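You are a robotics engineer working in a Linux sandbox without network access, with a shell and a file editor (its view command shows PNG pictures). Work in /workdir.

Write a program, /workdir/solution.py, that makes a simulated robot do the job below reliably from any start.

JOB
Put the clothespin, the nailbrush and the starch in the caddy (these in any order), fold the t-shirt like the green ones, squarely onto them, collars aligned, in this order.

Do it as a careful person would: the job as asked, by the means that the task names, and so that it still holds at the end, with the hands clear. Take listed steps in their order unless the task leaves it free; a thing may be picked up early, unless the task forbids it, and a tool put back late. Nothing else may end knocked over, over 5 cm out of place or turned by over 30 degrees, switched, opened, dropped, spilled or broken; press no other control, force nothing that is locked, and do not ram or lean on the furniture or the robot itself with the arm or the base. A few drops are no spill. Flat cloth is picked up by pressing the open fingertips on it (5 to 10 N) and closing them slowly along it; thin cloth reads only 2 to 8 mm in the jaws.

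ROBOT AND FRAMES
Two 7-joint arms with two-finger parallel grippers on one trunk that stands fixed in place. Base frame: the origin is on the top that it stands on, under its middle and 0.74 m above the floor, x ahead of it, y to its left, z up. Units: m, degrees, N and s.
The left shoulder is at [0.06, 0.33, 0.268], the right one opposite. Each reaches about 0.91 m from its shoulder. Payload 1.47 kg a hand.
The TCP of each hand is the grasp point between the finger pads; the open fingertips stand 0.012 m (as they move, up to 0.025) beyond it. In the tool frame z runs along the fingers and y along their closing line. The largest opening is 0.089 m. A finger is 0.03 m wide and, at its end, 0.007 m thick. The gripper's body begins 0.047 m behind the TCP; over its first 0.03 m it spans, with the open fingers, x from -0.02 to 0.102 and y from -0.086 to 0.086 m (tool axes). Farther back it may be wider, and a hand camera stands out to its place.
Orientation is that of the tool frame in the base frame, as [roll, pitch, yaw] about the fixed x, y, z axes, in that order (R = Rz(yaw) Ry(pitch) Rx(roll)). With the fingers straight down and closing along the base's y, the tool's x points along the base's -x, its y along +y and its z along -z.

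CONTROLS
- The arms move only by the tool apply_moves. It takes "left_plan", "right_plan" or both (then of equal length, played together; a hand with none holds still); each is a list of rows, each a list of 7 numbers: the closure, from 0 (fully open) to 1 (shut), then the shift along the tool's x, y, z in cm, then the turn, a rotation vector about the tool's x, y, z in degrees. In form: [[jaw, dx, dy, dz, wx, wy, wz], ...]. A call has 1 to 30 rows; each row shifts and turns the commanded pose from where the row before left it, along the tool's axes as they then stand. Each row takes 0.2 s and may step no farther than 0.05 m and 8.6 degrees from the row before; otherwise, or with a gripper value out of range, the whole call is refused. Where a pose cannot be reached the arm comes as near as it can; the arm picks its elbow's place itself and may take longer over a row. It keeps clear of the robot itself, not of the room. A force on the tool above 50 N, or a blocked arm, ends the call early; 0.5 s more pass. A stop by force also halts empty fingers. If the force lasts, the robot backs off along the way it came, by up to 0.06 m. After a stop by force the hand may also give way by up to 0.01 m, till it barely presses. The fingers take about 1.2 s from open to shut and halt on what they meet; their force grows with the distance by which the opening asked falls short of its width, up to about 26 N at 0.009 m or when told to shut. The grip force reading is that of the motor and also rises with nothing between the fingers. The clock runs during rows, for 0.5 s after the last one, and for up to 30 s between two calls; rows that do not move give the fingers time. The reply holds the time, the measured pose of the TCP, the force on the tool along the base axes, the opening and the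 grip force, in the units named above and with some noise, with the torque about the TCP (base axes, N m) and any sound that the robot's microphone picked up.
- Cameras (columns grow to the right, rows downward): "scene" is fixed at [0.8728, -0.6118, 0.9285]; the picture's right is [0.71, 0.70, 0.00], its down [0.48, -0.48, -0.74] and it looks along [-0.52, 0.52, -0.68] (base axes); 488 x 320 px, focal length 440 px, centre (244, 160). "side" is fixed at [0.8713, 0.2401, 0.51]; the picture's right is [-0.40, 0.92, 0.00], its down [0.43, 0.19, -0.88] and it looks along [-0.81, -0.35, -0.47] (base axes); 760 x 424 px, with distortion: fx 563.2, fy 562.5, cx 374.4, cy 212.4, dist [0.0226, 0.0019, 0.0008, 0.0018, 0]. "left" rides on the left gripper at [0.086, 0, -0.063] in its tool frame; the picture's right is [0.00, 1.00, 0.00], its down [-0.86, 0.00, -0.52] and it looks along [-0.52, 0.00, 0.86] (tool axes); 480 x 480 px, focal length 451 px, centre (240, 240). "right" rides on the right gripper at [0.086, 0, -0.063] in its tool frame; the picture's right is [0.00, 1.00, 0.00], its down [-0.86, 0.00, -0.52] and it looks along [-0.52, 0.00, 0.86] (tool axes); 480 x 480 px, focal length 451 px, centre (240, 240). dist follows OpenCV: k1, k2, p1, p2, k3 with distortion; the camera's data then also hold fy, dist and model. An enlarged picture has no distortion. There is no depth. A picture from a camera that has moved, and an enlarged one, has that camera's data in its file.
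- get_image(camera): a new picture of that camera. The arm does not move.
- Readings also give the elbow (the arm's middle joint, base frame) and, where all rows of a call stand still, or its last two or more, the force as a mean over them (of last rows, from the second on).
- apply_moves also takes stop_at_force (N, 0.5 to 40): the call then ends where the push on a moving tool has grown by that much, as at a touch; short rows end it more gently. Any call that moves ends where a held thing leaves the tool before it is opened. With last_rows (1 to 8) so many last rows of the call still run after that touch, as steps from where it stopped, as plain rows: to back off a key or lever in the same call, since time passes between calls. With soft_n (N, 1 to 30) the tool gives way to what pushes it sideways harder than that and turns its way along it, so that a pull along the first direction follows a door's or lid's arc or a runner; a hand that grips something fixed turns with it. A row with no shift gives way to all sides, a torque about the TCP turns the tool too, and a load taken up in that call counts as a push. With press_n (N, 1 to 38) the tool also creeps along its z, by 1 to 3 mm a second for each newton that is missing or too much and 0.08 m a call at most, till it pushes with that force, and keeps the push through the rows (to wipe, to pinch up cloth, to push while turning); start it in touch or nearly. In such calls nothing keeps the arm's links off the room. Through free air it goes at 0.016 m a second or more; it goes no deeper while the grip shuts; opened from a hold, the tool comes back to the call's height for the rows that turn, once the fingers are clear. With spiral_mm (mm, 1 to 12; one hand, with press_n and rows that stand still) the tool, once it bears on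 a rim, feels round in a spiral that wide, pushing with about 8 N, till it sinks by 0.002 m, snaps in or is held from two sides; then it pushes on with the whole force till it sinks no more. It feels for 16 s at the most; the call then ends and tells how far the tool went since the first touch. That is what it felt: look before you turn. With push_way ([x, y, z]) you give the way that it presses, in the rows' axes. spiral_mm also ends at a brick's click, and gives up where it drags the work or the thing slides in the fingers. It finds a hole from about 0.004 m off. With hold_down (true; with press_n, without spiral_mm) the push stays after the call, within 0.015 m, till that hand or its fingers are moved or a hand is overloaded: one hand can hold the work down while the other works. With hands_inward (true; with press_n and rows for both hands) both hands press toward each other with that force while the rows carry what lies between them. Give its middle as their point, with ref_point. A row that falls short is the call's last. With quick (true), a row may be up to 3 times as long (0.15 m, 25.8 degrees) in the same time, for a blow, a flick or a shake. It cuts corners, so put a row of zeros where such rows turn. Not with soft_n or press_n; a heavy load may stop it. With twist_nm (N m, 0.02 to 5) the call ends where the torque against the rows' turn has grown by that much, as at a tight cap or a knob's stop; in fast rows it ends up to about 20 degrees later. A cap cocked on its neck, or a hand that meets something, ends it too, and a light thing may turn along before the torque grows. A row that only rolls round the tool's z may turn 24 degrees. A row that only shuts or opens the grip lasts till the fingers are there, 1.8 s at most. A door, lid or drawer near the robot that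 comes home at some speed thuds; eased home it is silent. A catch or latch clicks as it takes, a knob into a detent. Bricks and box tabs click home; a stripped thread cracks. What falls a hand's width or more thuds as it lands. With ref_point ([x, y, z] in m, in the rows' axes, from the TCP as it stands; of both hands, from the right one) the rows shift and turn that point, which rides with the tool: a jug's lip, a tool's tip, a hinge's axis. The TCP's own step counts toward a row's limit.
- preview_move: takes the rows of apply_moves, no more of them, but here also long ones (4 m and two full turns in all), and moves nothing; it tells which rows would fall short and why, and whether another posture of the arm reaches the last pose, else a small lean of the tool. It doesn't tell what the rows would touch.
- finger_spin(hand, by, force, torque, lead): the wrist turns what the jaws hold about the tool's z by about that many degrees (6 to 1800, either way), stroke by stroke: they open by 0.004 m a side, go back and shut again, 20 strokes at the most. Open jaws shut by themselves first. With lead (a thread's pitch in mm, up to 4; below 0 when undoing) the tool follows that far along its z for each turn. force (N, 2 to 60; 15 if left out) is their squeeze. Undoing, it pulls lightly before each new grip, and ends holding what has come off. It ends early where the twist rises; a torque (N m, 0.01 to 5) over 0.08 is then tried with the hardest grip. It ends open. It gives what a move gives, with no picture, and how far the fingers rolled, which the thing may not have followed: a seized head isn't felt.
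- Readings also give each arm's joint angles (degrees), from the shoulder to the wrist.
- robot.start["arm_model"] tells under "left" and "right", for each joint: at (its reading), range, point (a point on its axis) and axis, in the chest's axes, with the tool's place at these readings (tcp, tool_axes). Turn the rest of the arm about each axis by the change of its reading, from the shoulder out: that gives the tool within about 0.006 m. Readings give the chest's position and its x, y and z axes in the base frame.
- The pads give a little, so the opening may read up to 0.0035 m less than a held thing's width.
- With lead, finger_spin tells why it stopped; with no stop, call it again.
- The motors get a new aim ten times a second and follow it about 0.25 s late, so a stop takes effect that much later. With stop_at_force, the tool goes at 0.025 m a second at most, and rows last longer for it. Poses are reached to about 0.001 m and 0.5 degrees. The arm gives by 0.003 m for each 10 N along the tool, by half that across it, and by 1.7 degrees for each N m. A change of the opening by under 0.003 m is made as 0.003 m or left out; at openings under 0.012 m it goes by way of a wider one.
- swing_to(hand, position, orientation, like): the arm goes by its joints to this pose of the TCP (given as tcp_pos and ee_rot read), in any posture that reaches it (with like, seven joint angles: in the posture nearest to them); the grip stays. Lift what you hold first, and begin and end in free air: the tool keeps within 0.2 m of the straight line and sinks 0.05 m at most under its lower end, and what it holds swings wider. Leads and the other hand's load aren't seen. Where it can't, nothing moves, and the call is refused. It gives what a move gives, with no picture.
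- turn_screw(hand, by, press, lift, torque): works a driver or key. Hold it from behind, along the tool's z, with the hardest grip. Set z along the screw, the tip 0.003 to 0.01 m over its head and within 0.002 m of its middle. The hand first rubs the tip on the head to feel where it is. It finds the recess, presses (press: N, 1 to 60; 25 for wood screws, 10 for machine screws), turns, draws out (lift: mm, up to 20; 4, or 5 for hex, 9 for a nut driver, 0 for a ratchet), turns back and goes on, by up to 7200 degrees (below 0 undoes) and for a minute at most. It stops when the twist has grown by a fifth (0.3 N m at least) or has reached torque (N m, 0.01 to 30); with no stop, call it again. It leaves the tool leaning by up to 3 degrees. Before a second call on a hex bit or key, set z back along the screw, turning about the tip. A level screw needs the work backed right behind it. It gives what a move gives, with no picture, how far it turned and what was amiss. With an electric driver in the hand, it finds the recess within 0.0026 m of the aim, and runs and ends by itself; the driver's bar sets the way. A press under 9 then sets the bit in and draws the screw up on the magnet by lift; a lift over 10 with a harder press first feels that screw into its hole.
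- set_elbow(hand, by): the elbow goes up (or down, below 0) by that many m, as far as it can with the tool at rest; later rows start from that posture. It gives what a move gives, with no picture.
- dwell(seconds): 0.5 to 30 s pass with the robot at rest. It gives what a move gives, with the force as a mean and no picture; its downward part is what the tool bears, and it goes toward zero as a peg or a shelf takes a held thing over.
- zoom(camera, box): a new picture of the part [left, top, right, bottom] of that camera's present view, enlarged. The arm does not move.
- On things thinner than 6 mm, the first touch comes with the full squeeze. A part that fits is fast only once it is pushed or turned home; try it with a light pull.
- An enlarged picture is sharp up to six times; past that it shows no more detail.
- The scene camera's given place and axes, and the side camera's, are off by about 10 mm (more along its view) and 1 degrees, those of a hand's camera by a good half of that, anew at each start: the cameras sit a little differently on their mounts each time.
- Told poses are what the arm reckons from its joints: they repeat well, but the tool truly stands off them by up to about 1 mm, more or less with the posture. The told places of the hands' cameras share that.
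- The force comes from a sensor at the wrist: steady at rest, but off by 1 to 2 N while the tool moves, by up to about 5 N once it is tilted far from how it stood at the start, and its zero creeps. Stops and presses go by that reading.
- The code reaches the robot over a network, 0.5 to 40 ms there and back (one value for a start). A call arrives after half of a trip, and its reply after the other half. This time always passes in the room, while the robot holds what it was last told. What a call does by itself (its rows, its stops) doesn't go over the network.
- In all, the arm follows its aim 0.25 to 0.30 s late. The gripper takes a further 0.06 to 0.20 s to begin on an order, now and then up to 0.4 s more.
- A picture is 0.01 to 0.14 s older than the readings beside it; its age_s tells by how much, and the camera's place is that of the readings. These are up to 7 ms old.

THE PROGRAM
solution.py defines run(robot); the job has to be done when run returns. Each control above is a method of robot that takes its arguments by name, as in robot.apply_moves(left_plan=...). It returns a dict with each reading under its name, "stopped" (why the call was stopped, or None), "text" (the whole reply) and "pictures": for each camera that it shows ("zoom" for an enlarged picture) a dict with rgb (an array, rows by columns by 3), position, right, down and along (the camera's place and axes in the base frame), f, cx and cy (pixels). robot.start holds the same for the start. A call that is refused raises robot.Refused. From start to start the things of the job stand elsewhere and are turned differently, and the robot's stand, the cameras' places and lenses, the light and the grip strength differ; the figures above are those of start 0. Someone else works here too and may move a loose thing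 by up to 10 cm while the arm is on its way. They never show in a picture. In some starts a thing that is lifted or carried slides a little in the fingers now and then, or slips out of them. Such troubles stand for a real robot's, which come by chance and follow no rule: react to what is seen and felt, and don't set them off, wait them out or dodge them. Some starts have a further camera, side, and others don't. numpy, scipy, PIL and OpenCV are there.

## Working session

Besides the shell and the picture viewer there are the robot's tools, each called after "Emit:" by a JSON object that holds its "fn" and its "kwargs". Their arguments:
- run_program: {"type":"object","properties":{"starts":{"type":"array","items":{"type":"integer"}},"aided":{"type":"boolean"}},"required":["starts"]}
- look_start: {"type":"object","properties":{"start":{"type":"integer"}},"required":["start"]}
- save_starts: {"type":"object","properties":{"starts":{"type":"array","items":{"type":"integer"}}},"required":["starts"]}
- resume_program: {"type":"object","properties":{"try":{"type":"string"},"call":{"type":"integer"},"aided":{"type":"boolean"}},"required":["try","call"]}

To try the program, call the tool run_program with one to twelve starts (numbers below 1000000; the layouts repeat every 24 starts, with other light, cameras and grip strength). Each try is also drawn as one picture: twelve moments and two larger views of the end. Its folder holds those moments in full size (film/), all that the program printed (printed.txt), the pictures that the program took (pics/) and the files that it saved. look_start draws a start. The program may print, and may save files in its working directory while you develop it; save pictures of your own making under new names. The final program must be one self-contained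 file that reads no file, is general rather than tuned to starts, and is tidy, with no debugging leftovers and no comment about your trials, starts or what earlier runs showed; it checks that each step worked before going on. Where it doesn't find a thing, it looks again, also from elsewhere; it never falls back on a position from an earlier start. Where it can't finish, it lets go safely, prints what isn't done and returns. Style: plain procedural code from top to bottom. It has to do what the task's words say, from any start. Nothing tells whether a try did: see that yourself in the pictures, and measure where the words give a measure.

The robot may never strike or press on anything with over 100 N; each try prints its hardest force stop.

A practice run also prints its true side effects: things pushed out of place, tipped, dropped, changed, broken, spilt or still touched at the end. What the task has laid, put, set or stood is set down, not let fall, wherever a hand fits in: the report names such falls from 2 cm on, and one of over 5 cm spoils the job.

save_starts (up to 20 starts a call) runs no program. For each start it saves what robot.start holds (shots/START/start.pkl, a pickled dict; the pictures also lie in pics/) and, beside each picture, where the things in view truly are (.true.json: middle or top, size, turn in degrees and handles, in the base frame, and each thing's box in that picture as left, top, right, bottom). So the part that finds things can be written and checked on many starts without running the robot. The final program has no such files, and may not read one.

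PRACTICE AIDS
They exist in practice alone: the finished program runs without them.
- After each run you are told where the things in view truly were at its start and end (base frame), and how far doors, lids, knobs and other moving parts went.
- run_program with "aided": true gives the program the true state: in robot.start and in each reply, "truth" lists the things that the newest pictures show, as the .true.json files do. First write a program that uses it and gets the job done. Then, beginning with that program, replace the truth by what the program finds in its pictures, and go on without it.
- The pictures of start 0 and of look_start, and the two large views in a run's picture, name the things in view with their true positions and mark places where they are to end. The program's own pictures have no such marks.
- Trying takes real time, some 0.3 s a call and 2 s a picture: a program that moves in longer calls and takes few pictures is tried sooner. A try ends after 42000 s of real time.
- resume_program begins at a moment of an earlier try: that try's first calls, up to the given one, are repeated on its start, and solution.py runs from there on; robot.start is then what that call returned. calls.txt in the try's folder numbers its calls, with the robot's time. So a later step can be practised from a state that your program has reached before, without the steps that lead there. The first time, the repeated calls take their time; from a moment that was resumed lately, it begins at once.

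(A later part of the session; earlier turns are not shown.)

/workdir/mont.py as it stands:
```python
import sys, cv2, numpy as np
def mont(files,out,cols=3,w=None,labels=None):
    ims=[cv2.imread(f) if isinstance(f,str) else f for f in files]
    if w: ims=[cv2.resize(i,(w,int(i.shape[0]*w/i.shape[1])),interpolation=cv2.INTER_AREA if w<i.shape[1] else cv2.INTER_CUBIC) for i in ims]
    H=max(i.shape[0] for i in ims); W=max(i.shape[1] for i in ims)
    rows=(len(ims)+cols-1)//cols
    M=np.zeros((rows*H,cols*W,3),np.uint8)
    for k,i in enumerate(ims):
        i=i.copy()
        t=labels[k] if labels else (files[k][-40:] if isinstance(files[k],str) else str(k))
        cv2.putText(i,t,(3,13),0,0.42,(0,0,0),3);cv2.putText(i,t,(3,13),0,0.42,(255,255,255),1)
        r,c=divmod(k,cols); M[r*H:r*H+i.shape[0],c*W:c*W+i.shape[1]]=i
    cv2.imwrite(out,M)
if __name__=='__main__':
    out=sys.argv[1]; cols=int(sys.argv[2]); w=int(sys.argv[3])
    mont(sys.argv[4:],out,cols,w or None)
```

View /workdir/view/a.png

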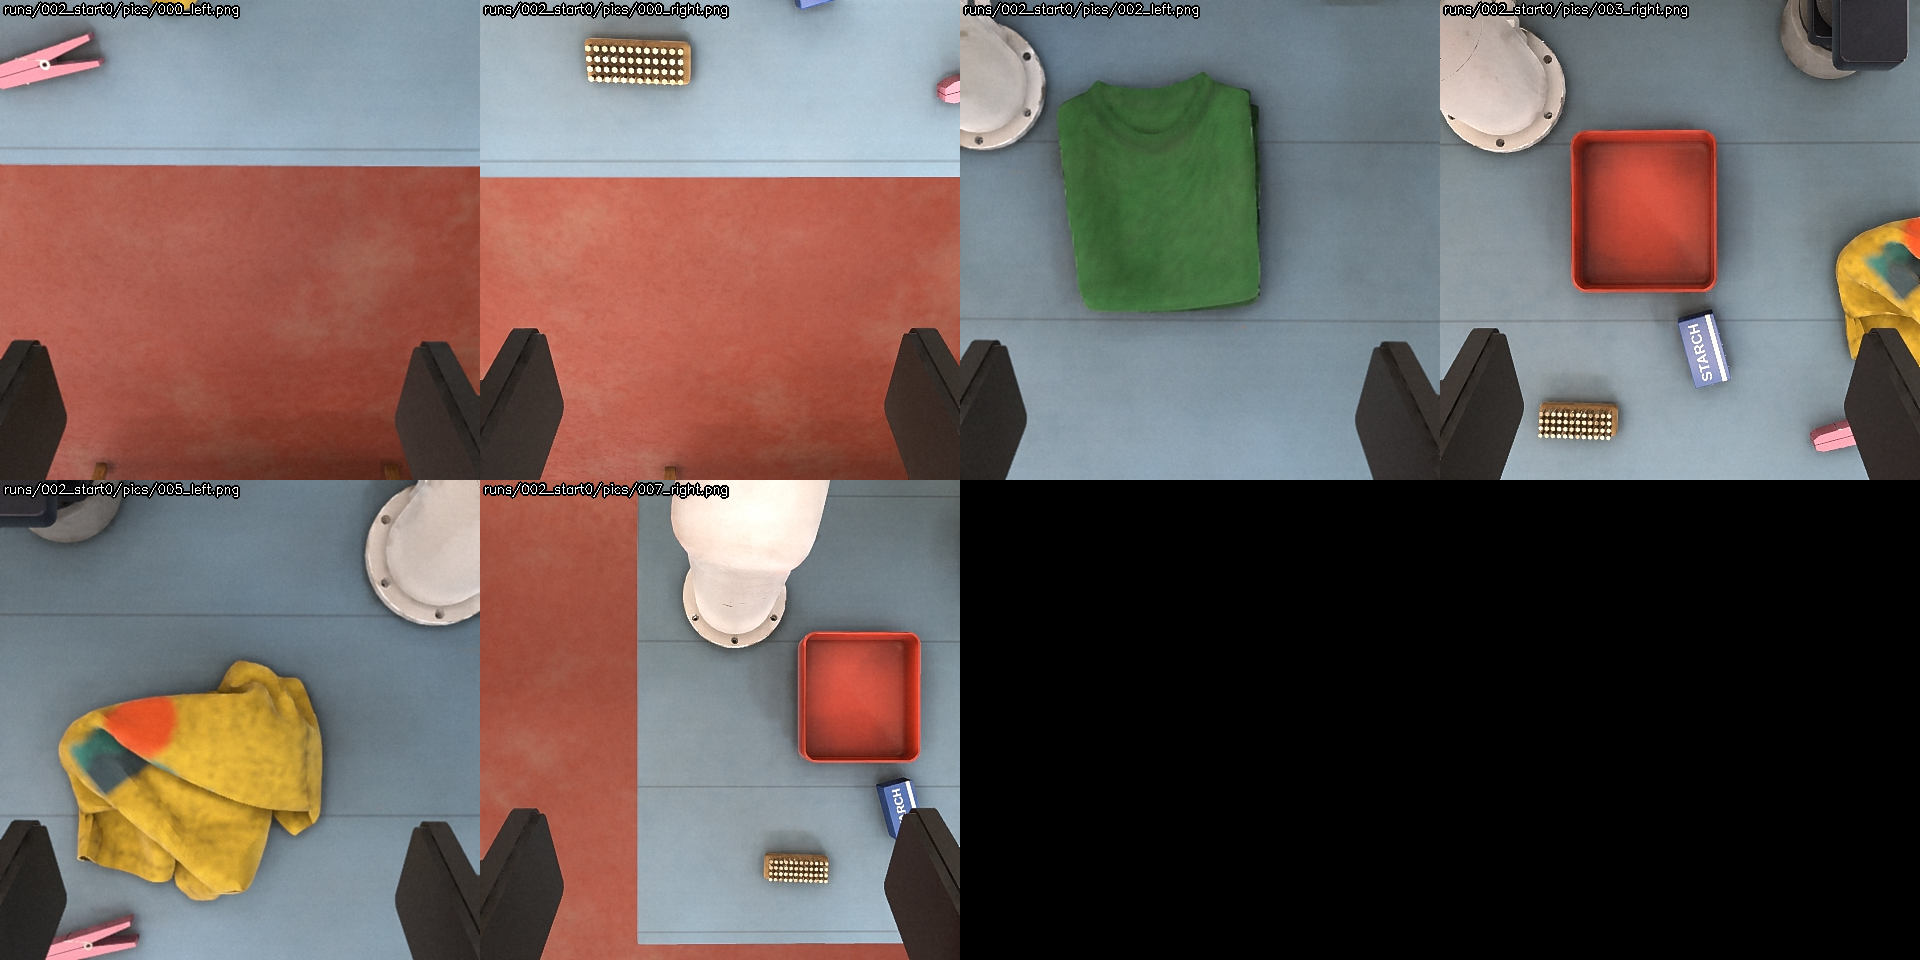

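View /workdir/runs/002_start0/film.png

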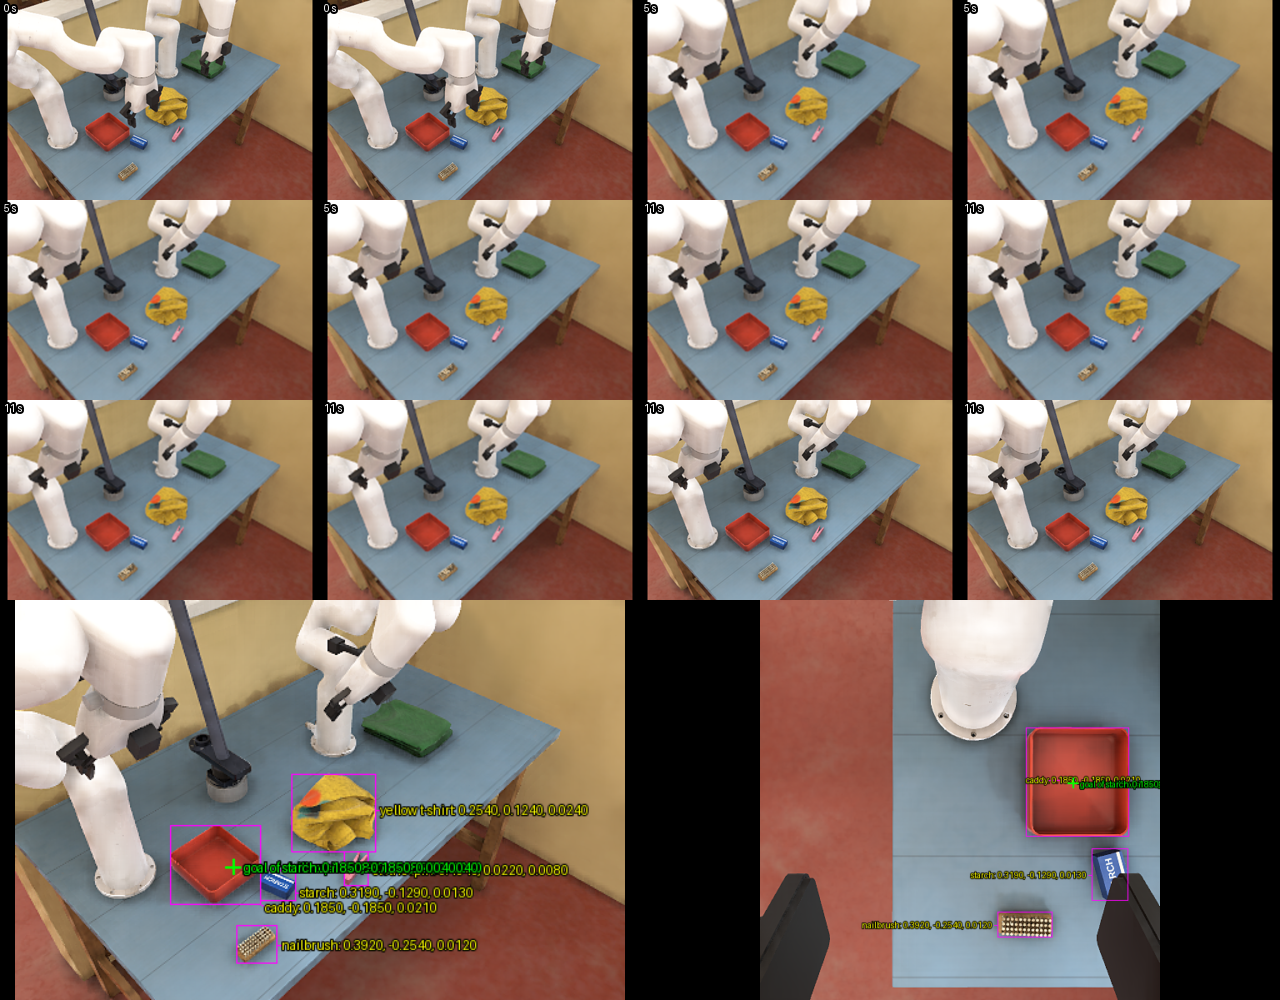

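```bash
cd /workdir; which gcc cc g++ clang tcc rustc go; python3 -c "import numba" ; python3 -c "import sklearn"; python3 -c "import matplotlib"; python3 -c "import torch"; lscpu | grep -E "Model name|Flags" | cut -c1-300
cat > lib0.py <<'E'
import time, pickle
import numpy as np, cv2
from scipy.spatial.transform import Rotation as Rot

HANDS=("left","right")
S={}
def note(r):
    S['r']=r
    return r
def pose(h):
    r=S['r']
    return np.array(r[h+'_tcp_pos'],float), Rot.from_euler('xyz',r[h+'_ee_rot'],degrees=True)
DOWN=Rot.from_euler('xyz',[180,0,180],degrees=True)
def ori(yaw=0,tilt=0,roll=0):
    # tilt>0: fingers point forward (+x at yaw 0)
    return Rot.from_euler('z',yaw,degrees=True)*Rot.from_euler('y',-tilt,degrees=True)*Rot.from_euler('x',roll,degrees=True)*DOWN
def rows_for(h,poses,jaws):
    p,R=pose(h); rows=[]
    for (q,Q),j in zip(poses,jaws):
        d=R.inv().apply(np.array(q)-p)*100; w=(R.inv()*Q).as_rotvec(degrees=True)
        rows.append([float(j),*map(float,d),*map(float,w)]); p,R=np.array(q),Q
    return rows
def line(p,R,q,Q,n):
    w=(R.inv()*Q).as_rotvec()
    return [(p+(q-p)*k/n,R*Rot.from_rotvec(w*k/n)) for k in range(1,n+1)]
def rep(tag,r,hs,t):
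    print(tag,'t',r['time_s'],'real',round(time.time()-t,1),*[(h[0],r[h+'_tcp_pos'],r[h+'_ee_rot'],r[h+'_ft_force'],r[h+'_opening'],r[h+'_gripper_force']) for h in hs],r['stopped'] or '',flush=True)
def go(robot,step=0.045,turn=8.0,nmin=1,**kw):
    tg={h:kw.pop(h) for h in HANDS if h in kw}
    n=nmin
    for h,(q,Q,j) in tg.items():
        p,R=pose(h)
        n=max(n,int(np.ceil(np.linalg.norm(np.array(q)-p)/step)),int(np.ceil((R.inv()*Q).magnitude()*57.3/turn)))
    paths={h:line(*pose(h),np.array(q,float),Q,n) for h,(q,Q,j) in tg.items()}
    for a in range(0,n,30):
        plans={h+'_plan':rows_for(h,paths[h][a:a+30],[tg[h][2]]*30) for h in tg}
        t=time.time()
        r=note(robot.apply_moves(**plans,**kw))
        rep(f'go{n}',r,tg,t)
        if r['stopped']: break
    return r
def raw(robot,tag='raw',**kw):
    t=time.time()
    r=note(robot.apply_moves(**kw))
    rep(tag,r,[h for h in HANDS if h+'_plan' in kw],t)
    return r
def shirt(r):
    for t in r.get('truth') or []:
        if t['name']=='yellow t-shirt': return t
def shot(robot,cam,name,box=None):
    r=robot.zoom(camera=cam,box=box) if box else robot.get_image(camera=cam)
    pickle.dump({k:v for k,v in r.items()},open(name+'.pkl','wb'))
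    t=shirt(r)
    if t: print('shot',name,t['own_corners'],t['neck'],t['lies_open'],flush=True)
    return r
E
cat lib0.py > solution.py; cat >> solution.py <<'E'
def run(robot):
    note(robot.start)
    t=shirt(robot.start); c=np.array(t['centre']); k=np.array(t['own_corners'][3])
    go(robot,left=([c[0]-0.03,c[1],0.28],ori(0,-31),0),right=([0.4,-0.4,0.35],ori(60,50),0))
    shot(robot,'left','a'); shot(robot,'left','z0',[90,90,390,390])
    shot(robot,'left','z1',[90,90,240,240]);shot(robot,'left','z2',[240,90,390,240]);shot(robot,'left','z3',[90,240,240,390]);shot(robot,'left','z4',[240,240,390,390])
    g=k+(c-k)*0.1
    go(robot,left=([g[0],g[1],0.08],ori(0),0.4))
    go(robot,left=([g[0],g[1],0.035],ori(0),0.4))
    raw(robot,'press',left_plan=[[0.4,0,0,0,0,0,0]]*3,press_n=7)
    raw(robot,'close',left_plan=[[j,0,0,0,0,0,0] for j in np.linspace(0.5,1,6)],press_n=7)
    shot(robot,'left','b')
    go(robot,left=([g[0],g[1],0.3],ori(0),1))
    shot(robot,'right','c')
    go(robot,left=([0.4,0.15,0.68],ori(0,30),1),right=([0.4,-0.4,0.35],ori(90,59),0))
    shot(robot,'right','d'); shot(robot,'side','e')
    t=time.time(); r=robot.dwell(seconds=2); print('dwell',time.time()-t, r['left_ft_force'])
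    shot(robot,'right','f')
E
```

```text
which: no gcc in (/usr/local/sbin:/usr/local/bin:/usr/sbin:/usr/bin:/sbin:/bin)
which: no cc in (/usr/local/sbin:/usr/local/bin:/usr/sbin:/usr/bin:/sbin:/bin)
which: no g++ in (/usr/local/sbin:/usr/local/bin:/usr/sbin:/usr/bin:/sbin:/bin)
which: no clang in (/usr/local/sbin:/usr/local/bin:/usr/sbin:/usr/bin:/sbin:/bin)
which: no tcc in (/usr/local/sbin:/usr/local/bin:/usr/sbin:/usr/bin:/sbin:/bin)
which: no rustc in (/usr/local/sbin:/usr/local/bin:/usr/sbin:/usr/bin:/sbin:/bin)
which: no go in (/usr/local/sbin:/usr/local/bin:/usr/sbin:/usr/bin:/sbin:/bin)
Traceback (most recent call last):
  File "<string>", line 1, in <module>
    import numba
ModuleNotFoundError: No module named 'numba'
Traceback (most recent call last):
  File "<string>", line 1, in <module>
    import sklearn
ModuleNotFoundError: No module named 'sklearn'
Traceback (most recent call last):
  File "<string>", line 1, in <module>
    import matplotlib
ModuleNotFoundError: No module named 'matplotlib'
Traceback (most recent call last):
  File "<string>", line 1, in <module>
    import torch
ModuleNotFoundError: No module named 'torch'
bash: lscpu: command not found
```

Emit:
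{"fn": "run_program", "kwargs": {"starts": [2,4,13], "aided": true}}

```text
start 2: the program ran to its end; ended at 19 s after 19 calls; force stops 0; side effects: line tee is still touched; picture: runs/003_start2/film.png
truly, at the start (base frame, m): clothespin middle [0.465, -0.269, 0.008], turned 5.0 degrees; line caddy top [0.235, -0.135, 0.004], turned 90.0 degrees; nailbrush middle [0.478, -0.022, 0.012], turned 92.0 degrees; starch middle [0.392, -0.141, 0.013], turned 116.0 degrees; yellow t-shirt middle [0.313, 0.217, 0.024], its own corners (two of the hem, then the upper outer ends) [[0.332, 0.193, 0.001], [0.334, 0.218, 0.001], [0.273, 0.254, 0.001], [0.394, 0.235, 0.007]], the middle of its top edge [0.258, 0.194, 0.01], 24% lying open; caddy middle [0.235, -0.135, 0.021], turned 90.0 degrees
truly, at the end (base frame, m): clothespin middle [0.465, -0.269, 0.008], turned 5.0 degrees; line caddy top [0.235, -0.135, 0.004], turned 90.0 degrees; nailbrush middle [0.478, -0.022, 0.012], turned 92.0 degrees; starch middle [0.392, -0.141, 0.013], turned 116.0 degrees; yellow t-shirt middle [0.358, 0.223, 0.196], its own corners (two of the hem, then the upper outer ends) [[0.387, 0.216, 0.231], [0.407, 0.265, 0.126], [0.263, 0.242, 0.001], [0.393, 0.224, 0.318]], the middle of its top edge [0.352, 0.228, 0.092], 13% lying open; caddy middle [0.235, -0.135, 0.021], turned 90.0 degrees
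go10 t 2.4 real 10.1 ('l', [0.2917, 0.2069, 0.2879], [-179.9, -28.1, -179.9], [0.0, 0.1, 0.1], 0.0887, 0.0) ('r', [0.4025, -0.3613, 0.3465], [174.2, 40.2, -135.6], [1.7, 0.6, 0.1], 0.0887, 0.0) 
shot a [[0.332, 0.193, 0.001], [0.334, 0.218, 0.001], [0.273, 0.254, 0.001], [0.394, 0.235, 0.007]] [0.258, 0.194, 0.01] 0.24
shot z0 [[0.332, 0.193, 0.001], [0.334, 0.218, 0.001], [0.273, 0.254, 0.001], [0.394, 0.235, 0.007]] [0.258, 0.194, 0.01] 0.24
shot z1 [[0.332, 0.193, 0.001], [0.334, 0.218, 0.001], [0.273, 0.254, 0.001], [0.394, 0.235, 0.007]] [0.258, 0.194, 0.01] 0.24
shot z2 [[0.332, 0.193, 0.001], [0.334, 0.218, 0.001], [0.273, 0.254, 0.001], [0.394, 0.235, 0.007]] [0.258, 0.194, 0.01] 0.24
shot z3 [[0.332, 0.193, 0.001], [0.334, 0.218, 0.001], [0.273, 0.254, 0.001], [0.394, 0.235, 0.007]] [0.258, 0.194, 0.01] 0.24
shot z4 [[0.332, 0.193, 0.001], [0.334, 0.218, 0.001], [0.273, 0.254, 0.001], [0.394, 0.235, 0.007]] [0.258, 0.194, 0.01] 0.24
go6 t 4.1 real 17.9 ('l', [0.3873, 0.2335, 0.0808], [179.8, -0.3, 179.9], [0.0, 0.1, -0.1], 0.0527, 0.1) 
go2 t 5.0 real 52.9 ('l', [0.3864, 0.2325, 0.0356], [-179.8, 0.4, 180.0], [0.6, -0.2, 1.4], 0.0527, 0.1) 
press t 6.2 real 76.5 ('l', [0.3869, 0.2322, 0.0332], [-180.0, 0.5, 179.9], [-0.2, 0.0, 4.7], 0.0532, 0.4) 
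close t 13.7 real 381.4 ('l', [0.3875, 0.2324, 0.0312], [-180.0, 0.5, 179.9], [-0.4, 1.5, 7.0], 0.0085, 3.0) 
shot b [[0.333, 0.193, 0.001], [0.334, 0.218, 0.001], [0.273, 0.254, 0.001], [0.395, 0.233, 0.008]] [0.258, 0.193, 0.01] 0.23
go6 t 15.4 real 70.8 ('l', [0.3842, 0.2341, 0.2974], [-179.9, 0.2, -179.9], [0.1, -0.1, -0.4], 0.0035, 20.0) 
shot c [[0.378, 0.223, 0.189], [0.401, 0.282, 0.084], [0.291, 0.265, 0.001], [0.39, 0.234, 0.275]] [0.338, 0.236, 0.052] 0.16
go9 t 16.1 real 24.6 ('l', [0.3861, 0.2243, 0.3404], [179.8, 3.3, -179.9], [0.3, 0.0, -0.6], 0.0035, 19.6) ('r', [0.4021, -0.3613, 0.3477], [174.3, 40.1, -135.7], [1.9, 0.8, 0.2], 0.0887, 0.0) 
shot d [[0.39, 0.214, 0.232], [0.413, 0.267, 0.126], [0.276, 0.227, 0.001], [0.393, 0.224, 0.318]] [0.364, 0.218, 0.092] 0.13
shot e [[0.389, 0.214, 0.232], [0.413, 0.267, 0.126], [0.276, 0.226, 0.001], [0.393, 0.224, 0.318]] [0.363, 0.218, 0.092] 0.13
dwell 144.20952677726746 [0.2, -0.1, -0.5]
shot f [[0.387, 0.216, 0.231], [0.407, 0.265, 0.126], [0.263, 0.242, 0.001], [0.393, 0.224, 0.318]] [0.352, 0.228, 0.092] 0.13

start 4: the program ran to its end; ended at 14 s after 19 calls; force stops 0; side effects: line tee is still touched; picture: runs/003_start4/film.png
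truly, at the start (base frame, m): clothespin middle [0.4, -0.13, 0.008], turned -121.0 degrees; line caddy top [0.235, -0.135, 0.004], turned 90.0 degrees; nailbrush middle [0.44, -0.25, 0.012], turned -106.0 degrees; starch middle [0.39, -0.031, 0.013], turned -115.0 degrees; yellow t-shirt middle [0.259, 0.208, 0.024], its own corners (two of the hem, then the upper outer ends) [[0.276, 0.183, 0.001], [0.279, 0.208, 0.001], [0.22, 0.246, 0.001], [0.34, 0.221, 0.007]], the middle of its top edge [0.202, 0.186, 0.01], 24% lying open; caddy middle [0.235, -0.135, 0.021], turned 90.0 degrees
truly, at the end (base frame, m): clothespin middle [0.4, -0.13, 0.008], turned -121.0 degrees; line caddy top [0.235, -0.135, 0.004], turned 90.0 degrees; nailbrush middle [0.44, -0.25, 0.012], turned -106.0 degrees; starch middle [0.39, -0.031, 0.013], turned -115.0 degrees; yellow t-shirt middle [0.31, 0.212, 0.193], its own corners (two of the hem, then the upper outer ends) [[0.34, 0.206, 0.235], [0.359, 0.255, 0.11], [0.221, 0.248, 0.001], [0.346, 0.213, 0.317]], the middle of its top edge [0.309, 0.221, 0.092], 14% lying open
go10 t 2.2 real 9.0 ('l', [0.2541, 0.2003, 0.2889], [-179.8, -24.7, 179.9], [0.1, 0.0, -0.4], 0.089, 0.1) ('r', [0.4435, -0.3825, 0.3277], [173.3, 36.8, -140.0], [0.2, -0.7, -1.0], 0.089, 0.0) 
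shot a [[0.276, 0.183, 0.001], [0.279, 0.208, 0.001], [0.22, 0.246, 0.001], [0.34, 0.221, 0.007]] [0.202, 0.186, 0.01] 0.24
shot z0 [[0.276, 0.183, 0.001], [0.279, 0.208, 0.001], [0.22, 0.246, 0.001], [0.34, 0.221, 0.007]] [0.202, 0.186, 0.01] 0.24
shot z1 [[0.276, 0.183, 0.001], [0.279, 0.208, 0.001], [0.22, 0.246, 0.001], [0.34, 0.221, 0.007]] [0.202, 0.186, 0.01] 0.24
shot z2 [[0.276, 0.183, 0.001], [0.279, 0.208, 0.001], [0.22, 0.246, 0.001], [0.34, 0.221, 0.007]] [0.202, 0.186, 0.01] 0.24
shot z3 [[0.276, 0.183, 0.001], [0.279, 0.208, 0.001], [0.22, 0.246, 0.001], [0.34, 0.221, 0.007]] [0.202, 0.186, 0.01] 0.24
shot z4 [[0.276, 0.183, 0.001], [0.279, 0.208, 0.001], [0.22, 0.246, 0.001], [0.34, 0.221, 0.007]] [0.202, 0.186, 0.01] 0.24
go5 t 3.8 real 21.2 ('l', [0.3314, 0.2199, 0.0791], [179.7, -0.6, 179.9], [0.2, 0.0, -0.4], 0.0528, 0.2) 
go1 t 4.6 real 44.2 ('l', [0.3321, 0.2201, 0.0358], [179.9, 0.2, -179.9], [-0.3, -0.1, 1.5], 0.0528, 0.0) 
press t 5.8 real 70.9 ('l', [0.333, 0.2192, 0.0334], [179.9, 0.3, -179.9], [-0.9, -0.1, 4.2], 0.0531, 1.4) 
close t 9.3 real 221.8 ('l', [0.3341, 0.219, 0.0305], [-179.9, 0.3, -179.8], [0.0, 0.4, 6.9], 0.0035, 22.1) 
shot b [[0.277, 0.182, 0.001], [0.279, 0.207, 0.001], [0.22, 0.246, 0.001], [0.342, 0.22, 0.007]] [0.203, 0.186, 0.01] 0.23
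go6 t 11.1 real 66.2 ('l', [0.3287, 0.2211, 0.2968], [-179.9, 0.1, 179.7], [0.0, -0.3, -0.9], 0.0032, 21.3) 
shot c [[0.327, 0.213, 0.194], [0.346, 0.264, 0.069], [0.243, 0.254, 0.001], [0.337, 0.222, 0.273]] [0.28, 0.224, 0.052] 0.16
go9 t 11.9 real 24.4 ('l', [0.337, 0.2119, 0.3402], [179.8, 3.4, 179.7], [0.1, -0.1, -0.8], 0.0032, 20.9) ('r', [0.4434, -0.3823, 0.3276], [173.3, 36.5, -140.0], [0.1, -0.5, -1.0], 0.089, 0.0) 
shot d [[0.344, 0.206, 0.237], [0.366, 0.258, 0.112], [0.232, 0.234, 0.001], [0.346, 0.213, 0.317]] [0.323, 0.217, 0.093] 0.13
shot e [[0.343, 0.206, 0.237], [0.365, 0.259, 0.111], [0.232, 0.234, 0.001], [0.346, 0.213, 0.317]] [0.322, 0.217, 0.093] 0.13
dwell 78.11920928955078 [-0.3, -0.2, -0.9]
shot f [[0.34, 0.206, 0.235], [0.359, 0.255, 0.11], [0.221, 0.248, 0.001], [0.346, 0.213, 0.317]] [0.309, 0.221, 0.092] 0.14

start 13: the program ran to its end; ended at 17 s after 19 calls; force stops 0; side effects: line tee is still touched; picture: runs/003_start13/film.png
truly, at the start (base frame, m): clothespin middle [0.432, -0.167, 0.008], turned 69.0 degrees; line caddy top [0.235, -0.135, 0.004], turned 90.0 degrees; nailbrush middle [0.368, -0.114, 0.012], turned 81.0 degrees; starch middle [0.485, 0.067, 0.013], turned 160.0 degrees; yellow t-shirt middle [0.247, 0.237, 0.024], its own corners (two of the hem, then the upper outer ends) [[0.244, 0.207, 0.001], [0.263, 0.224, 0.001], [0.242, 0.291, 0.001], [0.318, 0.195, 0.007]], the middle of its top edge [0.19, 0.257, 0.01], 23% lying open; caddy middle [0.235, -0.135, 0.021], turned 90.0 degrees
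truly, at the end (base frame, m): clothespin middle [0.432, -0.167, 0.008], turned 69.0 degrees; line caddy top [0.235, -0.135, 0.004], turned 90.0 degrees; nailbrush middle [0.368, -0.114, 0.012], turned 81.0 degrees; starch middle [0.485, 0.067, 0.013], turned 160.0 degrees; yellow t-shirt middle [0.289, 0.197, 0.198], its own corners (two of the hem, then the upper outer ends) [[0.304, 0.179, 0.162], [0.329, 0.185, 0.101], [0.254, 0.261, 0.015], [0.33, 0.186, 0.311]], the middle of its top edge [0.286, 0.201, 0.099], 13% lying open; caddy middle [0.235, -0.135, 0.021], turned 90.0 degrees
go10 t 3.2 real 14.6 ('l', [0.2359, 0.2357, 0.2833], [180.0, -27.7, -179.9], [0.2, -0.6, -0.4], 0.0887, 0.2) ('r', [0.3944, -0.3483, 0.3472], [174.5, 41.3, -134.5], [-0.2, 0.2, 0.0], 0.0887, 0.0) 
shot a [[0.244, 0.207, 0.001], [0.263, 0.224, 0.001], [0.242, 0.291, 0.001], [0.318, 0.195, 0.007]] [0.19, 0.257, 0.01] 0.23
shot z0 [[0.244, 0.207, 0.001], [0.263, 0.224, 0.001], [0.242, 0.291, 0.001], [0.318, 0.195, 0.007]] [0.19, 0.257, 0.01] 0.23
shot z1 [[0.244, 0.207, 0.001], [0.263, 0.224, 0.001], [0.242, 0.291, 0.001], [0.318, 0.195, 0.007]] [0.19, 0.257, 0.01] 0.23
shot z2 [[0.244, 0.207, 0.001], [0.263, 0.224, 0.001], [0.242, 0.291, 0.001], [0.318, 0.195, 0.007]] [0.19, 0.257, 0.01] 0.23
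shot z3 [[0.244, 0.207, 0.001], [0.263, 0.224, 0.001], [0.242, 0.291, 0.001], [0.318, 0.195, 0.007]] [0.19, 0.257, 0.01] 0.23
shot z4 [[0.244, 0.207, 0.001], [0.263, 0.224, 0.001], [0.242, 0.291, 0.001], [0.318, 0.195, 0.007]] [0.19, 0.257, 0.01] 0.23
go5 t 5.2 real 34.2 ('l', [0.31, 0.1986, 0.0803], [-180.0, -0.3, -179.9], [0.1, 0.0, 0.2], 0.0527, 0.1) 
go2 t 6.2 real 59.8 ('l', [0.3108, 0.1995, 0.036], [-180.0, 0.2, 179.7], [0.0, 0.2, 3.0], 0.0533, 1.0) 
press t 7.3 real 73.7 ('l', [0.3113, 0.1995, 0.0345], [179.9, 0.4, 179.7], [-0.2, 0.1, 5.8], 0.0533, 1.1) 
close t 10.9 real 207.9 ('l', [0.3116, 0.1997, 0.0327], [179.9, 0.4, -180.0], [0.0, 1.4, 5.8], 0.0043, 20.9) 
shot b [[0.244, 0.206, 0.001], [0.262, 0.222, 0.001], [0.242, 0.291, 0.001], [0.315, 0.193, 0.005]] [0.191, 0.256, 0.01] 0.22
go6 t 12.7 real 67.1 ('l', [0.3109, 0.1999, 0.2976], [-179.9, -0.1, -180.0], [0.1, -0.1, -0.5], 0.0043, 20.5) 
shot c [[0.293, 0.181, 0.121], [0.32, 0.187, 0.062], [0.269, 0.253, 0.001], [0.318, 0.192, 0.268]] [0.277, 0.2, 0.059] 0.13
go9 t 14.3 real 64.2 ('l', [0.3215, 0.1943, 0.3398], [-179.8, 2.9, -180.0], [-0.1, 0.1, -0.5], 0.0043, 20.5) ('r', [0.3952, -0.3479, 0.3483], [174.5, 41.3, -134.0], [0.1, 0.3, -0.1], 0.0887, 0.0) 
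shot d [[0.306, 0.179, 0.162], [0.333, 0.187, 0.101], [0.256, 0.257, 0.013], [0.33, 0.186, 0.311]] [0.29, 0.199, 0.099] 0.12
shot e [[0.306, 0.179, 0.162], [0.333, 0.186, 0.101], [0.258, 0.256, 0.014], [0.33, 0.186, 0.311]] [0.289, 0.2, 0.099] 0.12
dwell 96.92257046699524 [0.0, 0.1, -0.7]
shot f [[0.304, 0.179, 0.162], [0.329, 0.185, 0.101], [0.254, 0.261, 0.015], [0.33, 0.186, 0.311]] [0.286, 0.201, 0.099] 0.13
```

```bash
cd /workdir; ls runs/003_start4/pics runs/003_start4/film; P=runs/003_start4/pics; python3 - <<'E'
import pickle
r=pickle.load(open('runs/003_start4/z1.pkl','rb')); print({k:(v if k!='rgb' else v.shape) for k,v in r['pictures']['zoom'].items()}); print(r.keys()); print(r['text'])
E
python3 mont.py view/a.png 3 640 $(ls $P/*zoom*.png)
```

```text
runs/003_start4/film:
00_0s.png
01_0s.png
02_6s.png
03_6s.png
04_6s.png
05_6s.png
06_11s.png
07_11s.png
08_11s.png
09_11s.png
10_14s.png
11_14s.png

runs/003_start4/pics:
000_left.json
000_left.png
000_right.json
000_right.png
000_scene.json
000_scene.png
000_side.json
000_side.png
002_left.json
002_left.png
003_zoom.json
003_zoom.png
004_zoom.json
004_zoom.png
005_zoom.json
005_zoom.png
006_zoom.json
006_zoom.png
007_zoom.json
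007_zoom.png
013_left.json
013_left.png
016_right.json
016_right.png
018_right.json
018_right.png
019_side.json
019_side.png
021_right.json
021_right.png
{'position': array([0.2017, 0.2004, 0.3825]), 'right': array([ 0.0013,  1.    , -0.0024]), 'down': array([ 0.9939, -0.001 ,  0.1111]), 'along': array([ 0.1111, -0.0025, -0.9938]), 'f': 1444.3, 'cx': 480.0, 'cy': 480.0, 'age_s': 0.039, 'rgb': (480, 480, 3)}
dict_keys(['stopped', 'text', '3.20 times; it has an f, cx and cy of its own', 'truth', 'pictures'])
3.20 times; it has an f, cx and cy of its own
```

View /workdir/view/a.png

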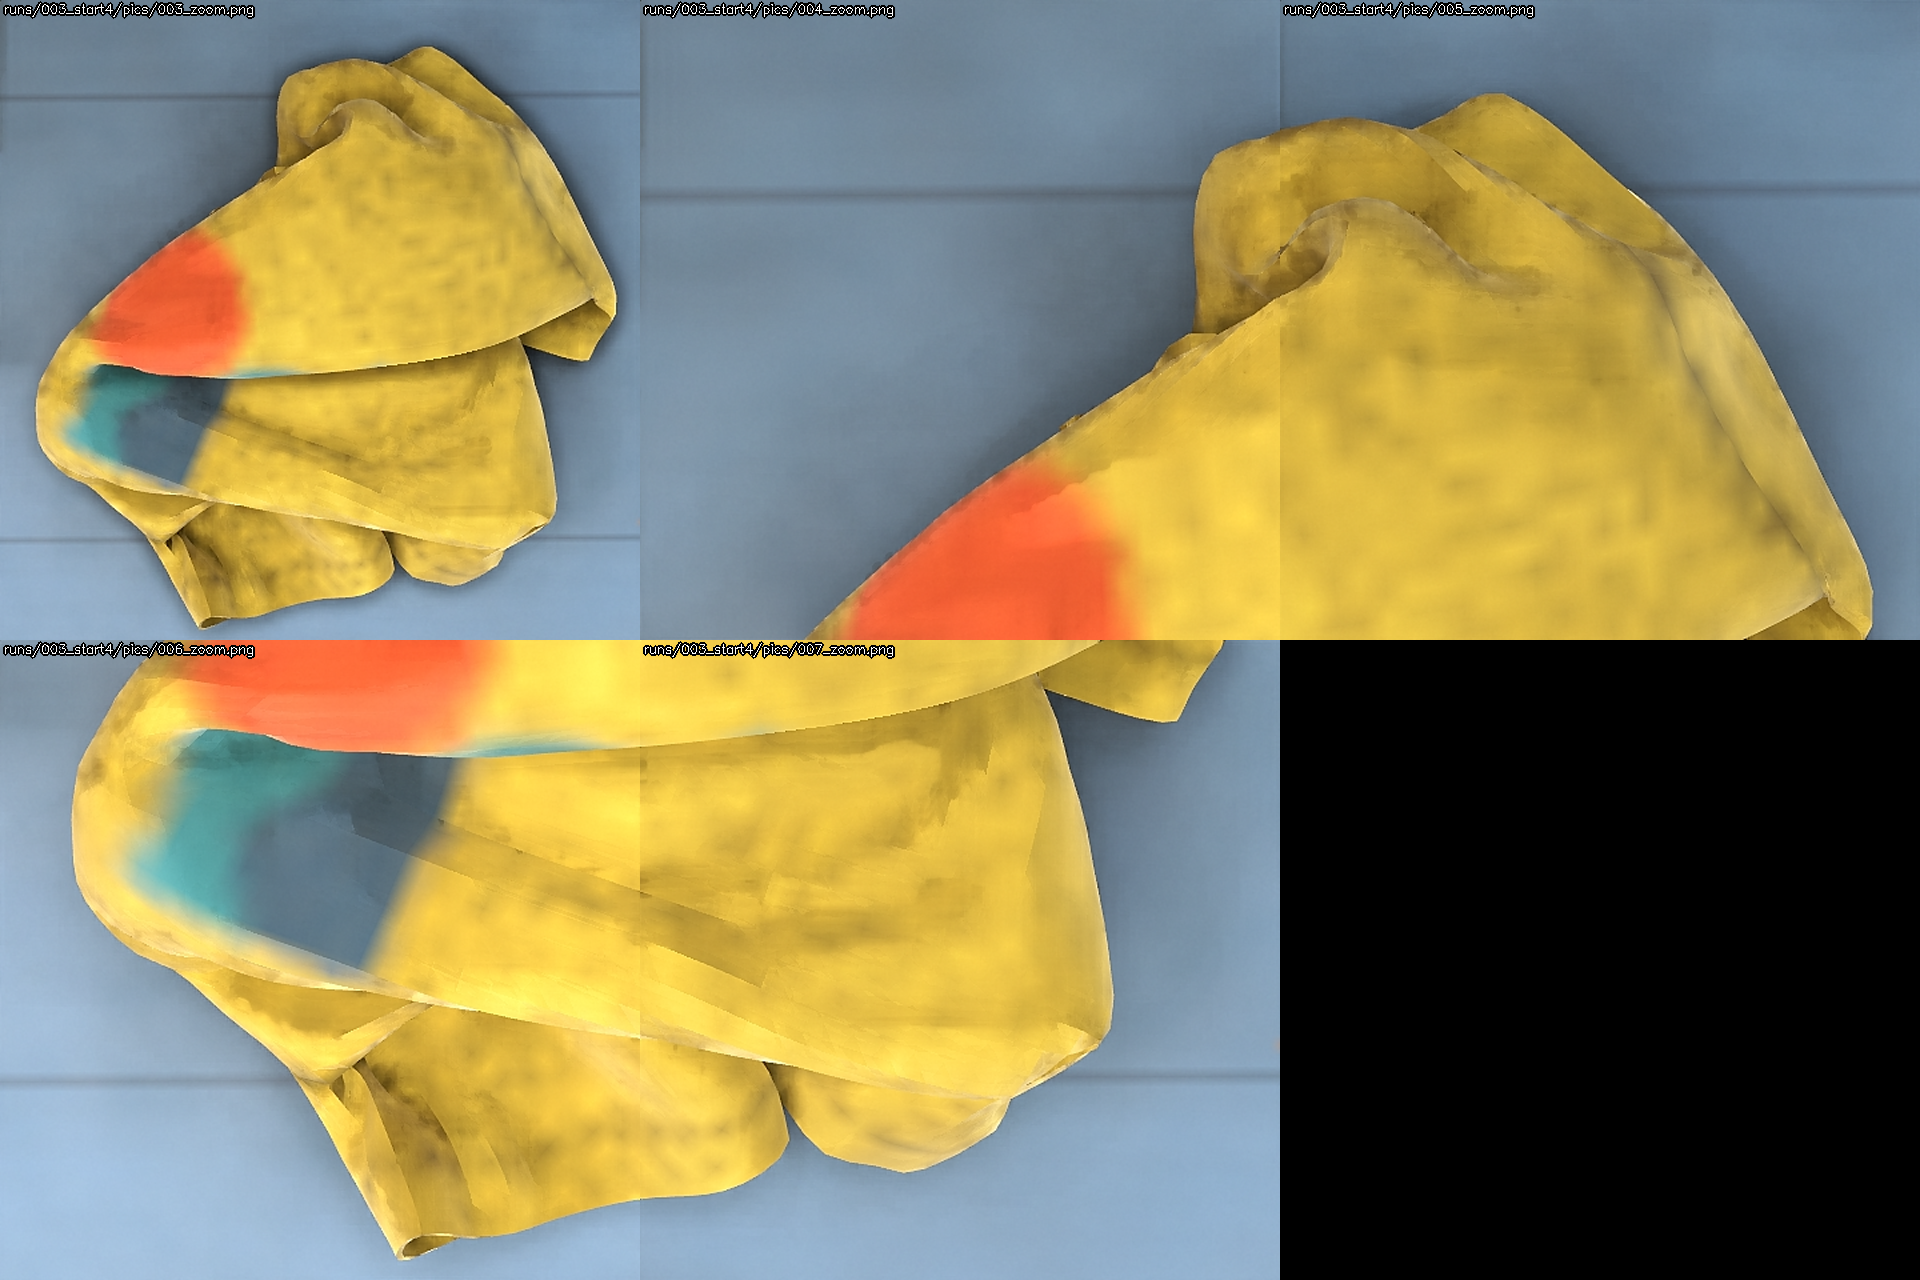

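View /workdir/runs/003_start4/film.png

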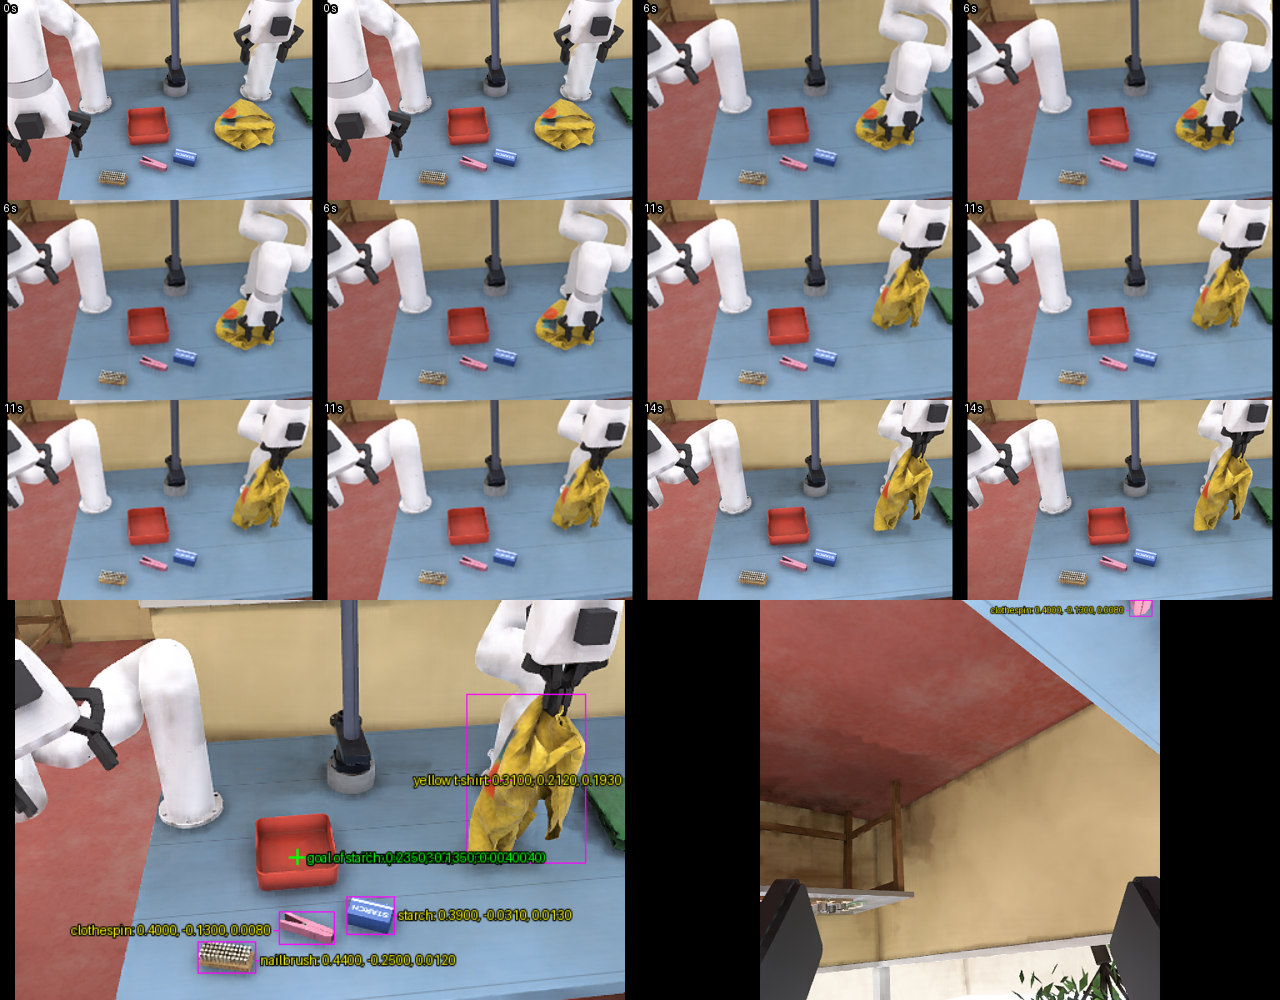

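```bash
cd /workdir; python3 - <<'E'
import pickle,cv2,numpy as np
from mont import mont
ims=[]
for s in (2,4,13):
    r=pickle.load(open(f'runs/003_start{s}/z0.pkl','rb')); p=r['pictures']['zoom']
    t=[t for t in r['truth'] if t['name']=='yellow t-shirt'][0]
    c=np.array(t['centre']); k=np.array(t['own_corners'][3]); a=np.arctan2(*(k-c)[1::-1])
    u=np.array([np.cos(a),np.sin(a),0]); v=np.array([-np.sin(a),np.cos(a),0])
    g=np.linspace(-0.135,0.135,640); X=c[None,None]+g[:,None,None]*u+g[None,:,None]*v; X[...,2]=0.04
    d=X-p['position']; z=d@p['along']; mx=d@p['right']/z*p['f']+p['cx']; my=d@p['down']/z*p['f']+p['cy']
    im=cv2.remap(p['rgb'][...,::-1],mx.astype('f4'),my.astype('f4'),cv2.INTER_CUBIC)
    ims.append(im)
for im in ims[:3]:
    L=np.log(im[...,1].astype('f4')+im[...,2]+10); D=cv2.GaussianBlur(L,(0,0),2)-cv2.GaussianBlur(L,(0,0),10)
    ims.append(cv2.cvtColor(np.clip(128+D*1500,0,255).astype('u1'),cv2.COLOR_GRAY2BGR))
mont(ims,'view/a.png',3)
mont([f'runs/003_start{s}/pics/019_side.png' for s in (2,4,13)],'view/b.png',3,640)
E
```

```text
(no output)
```

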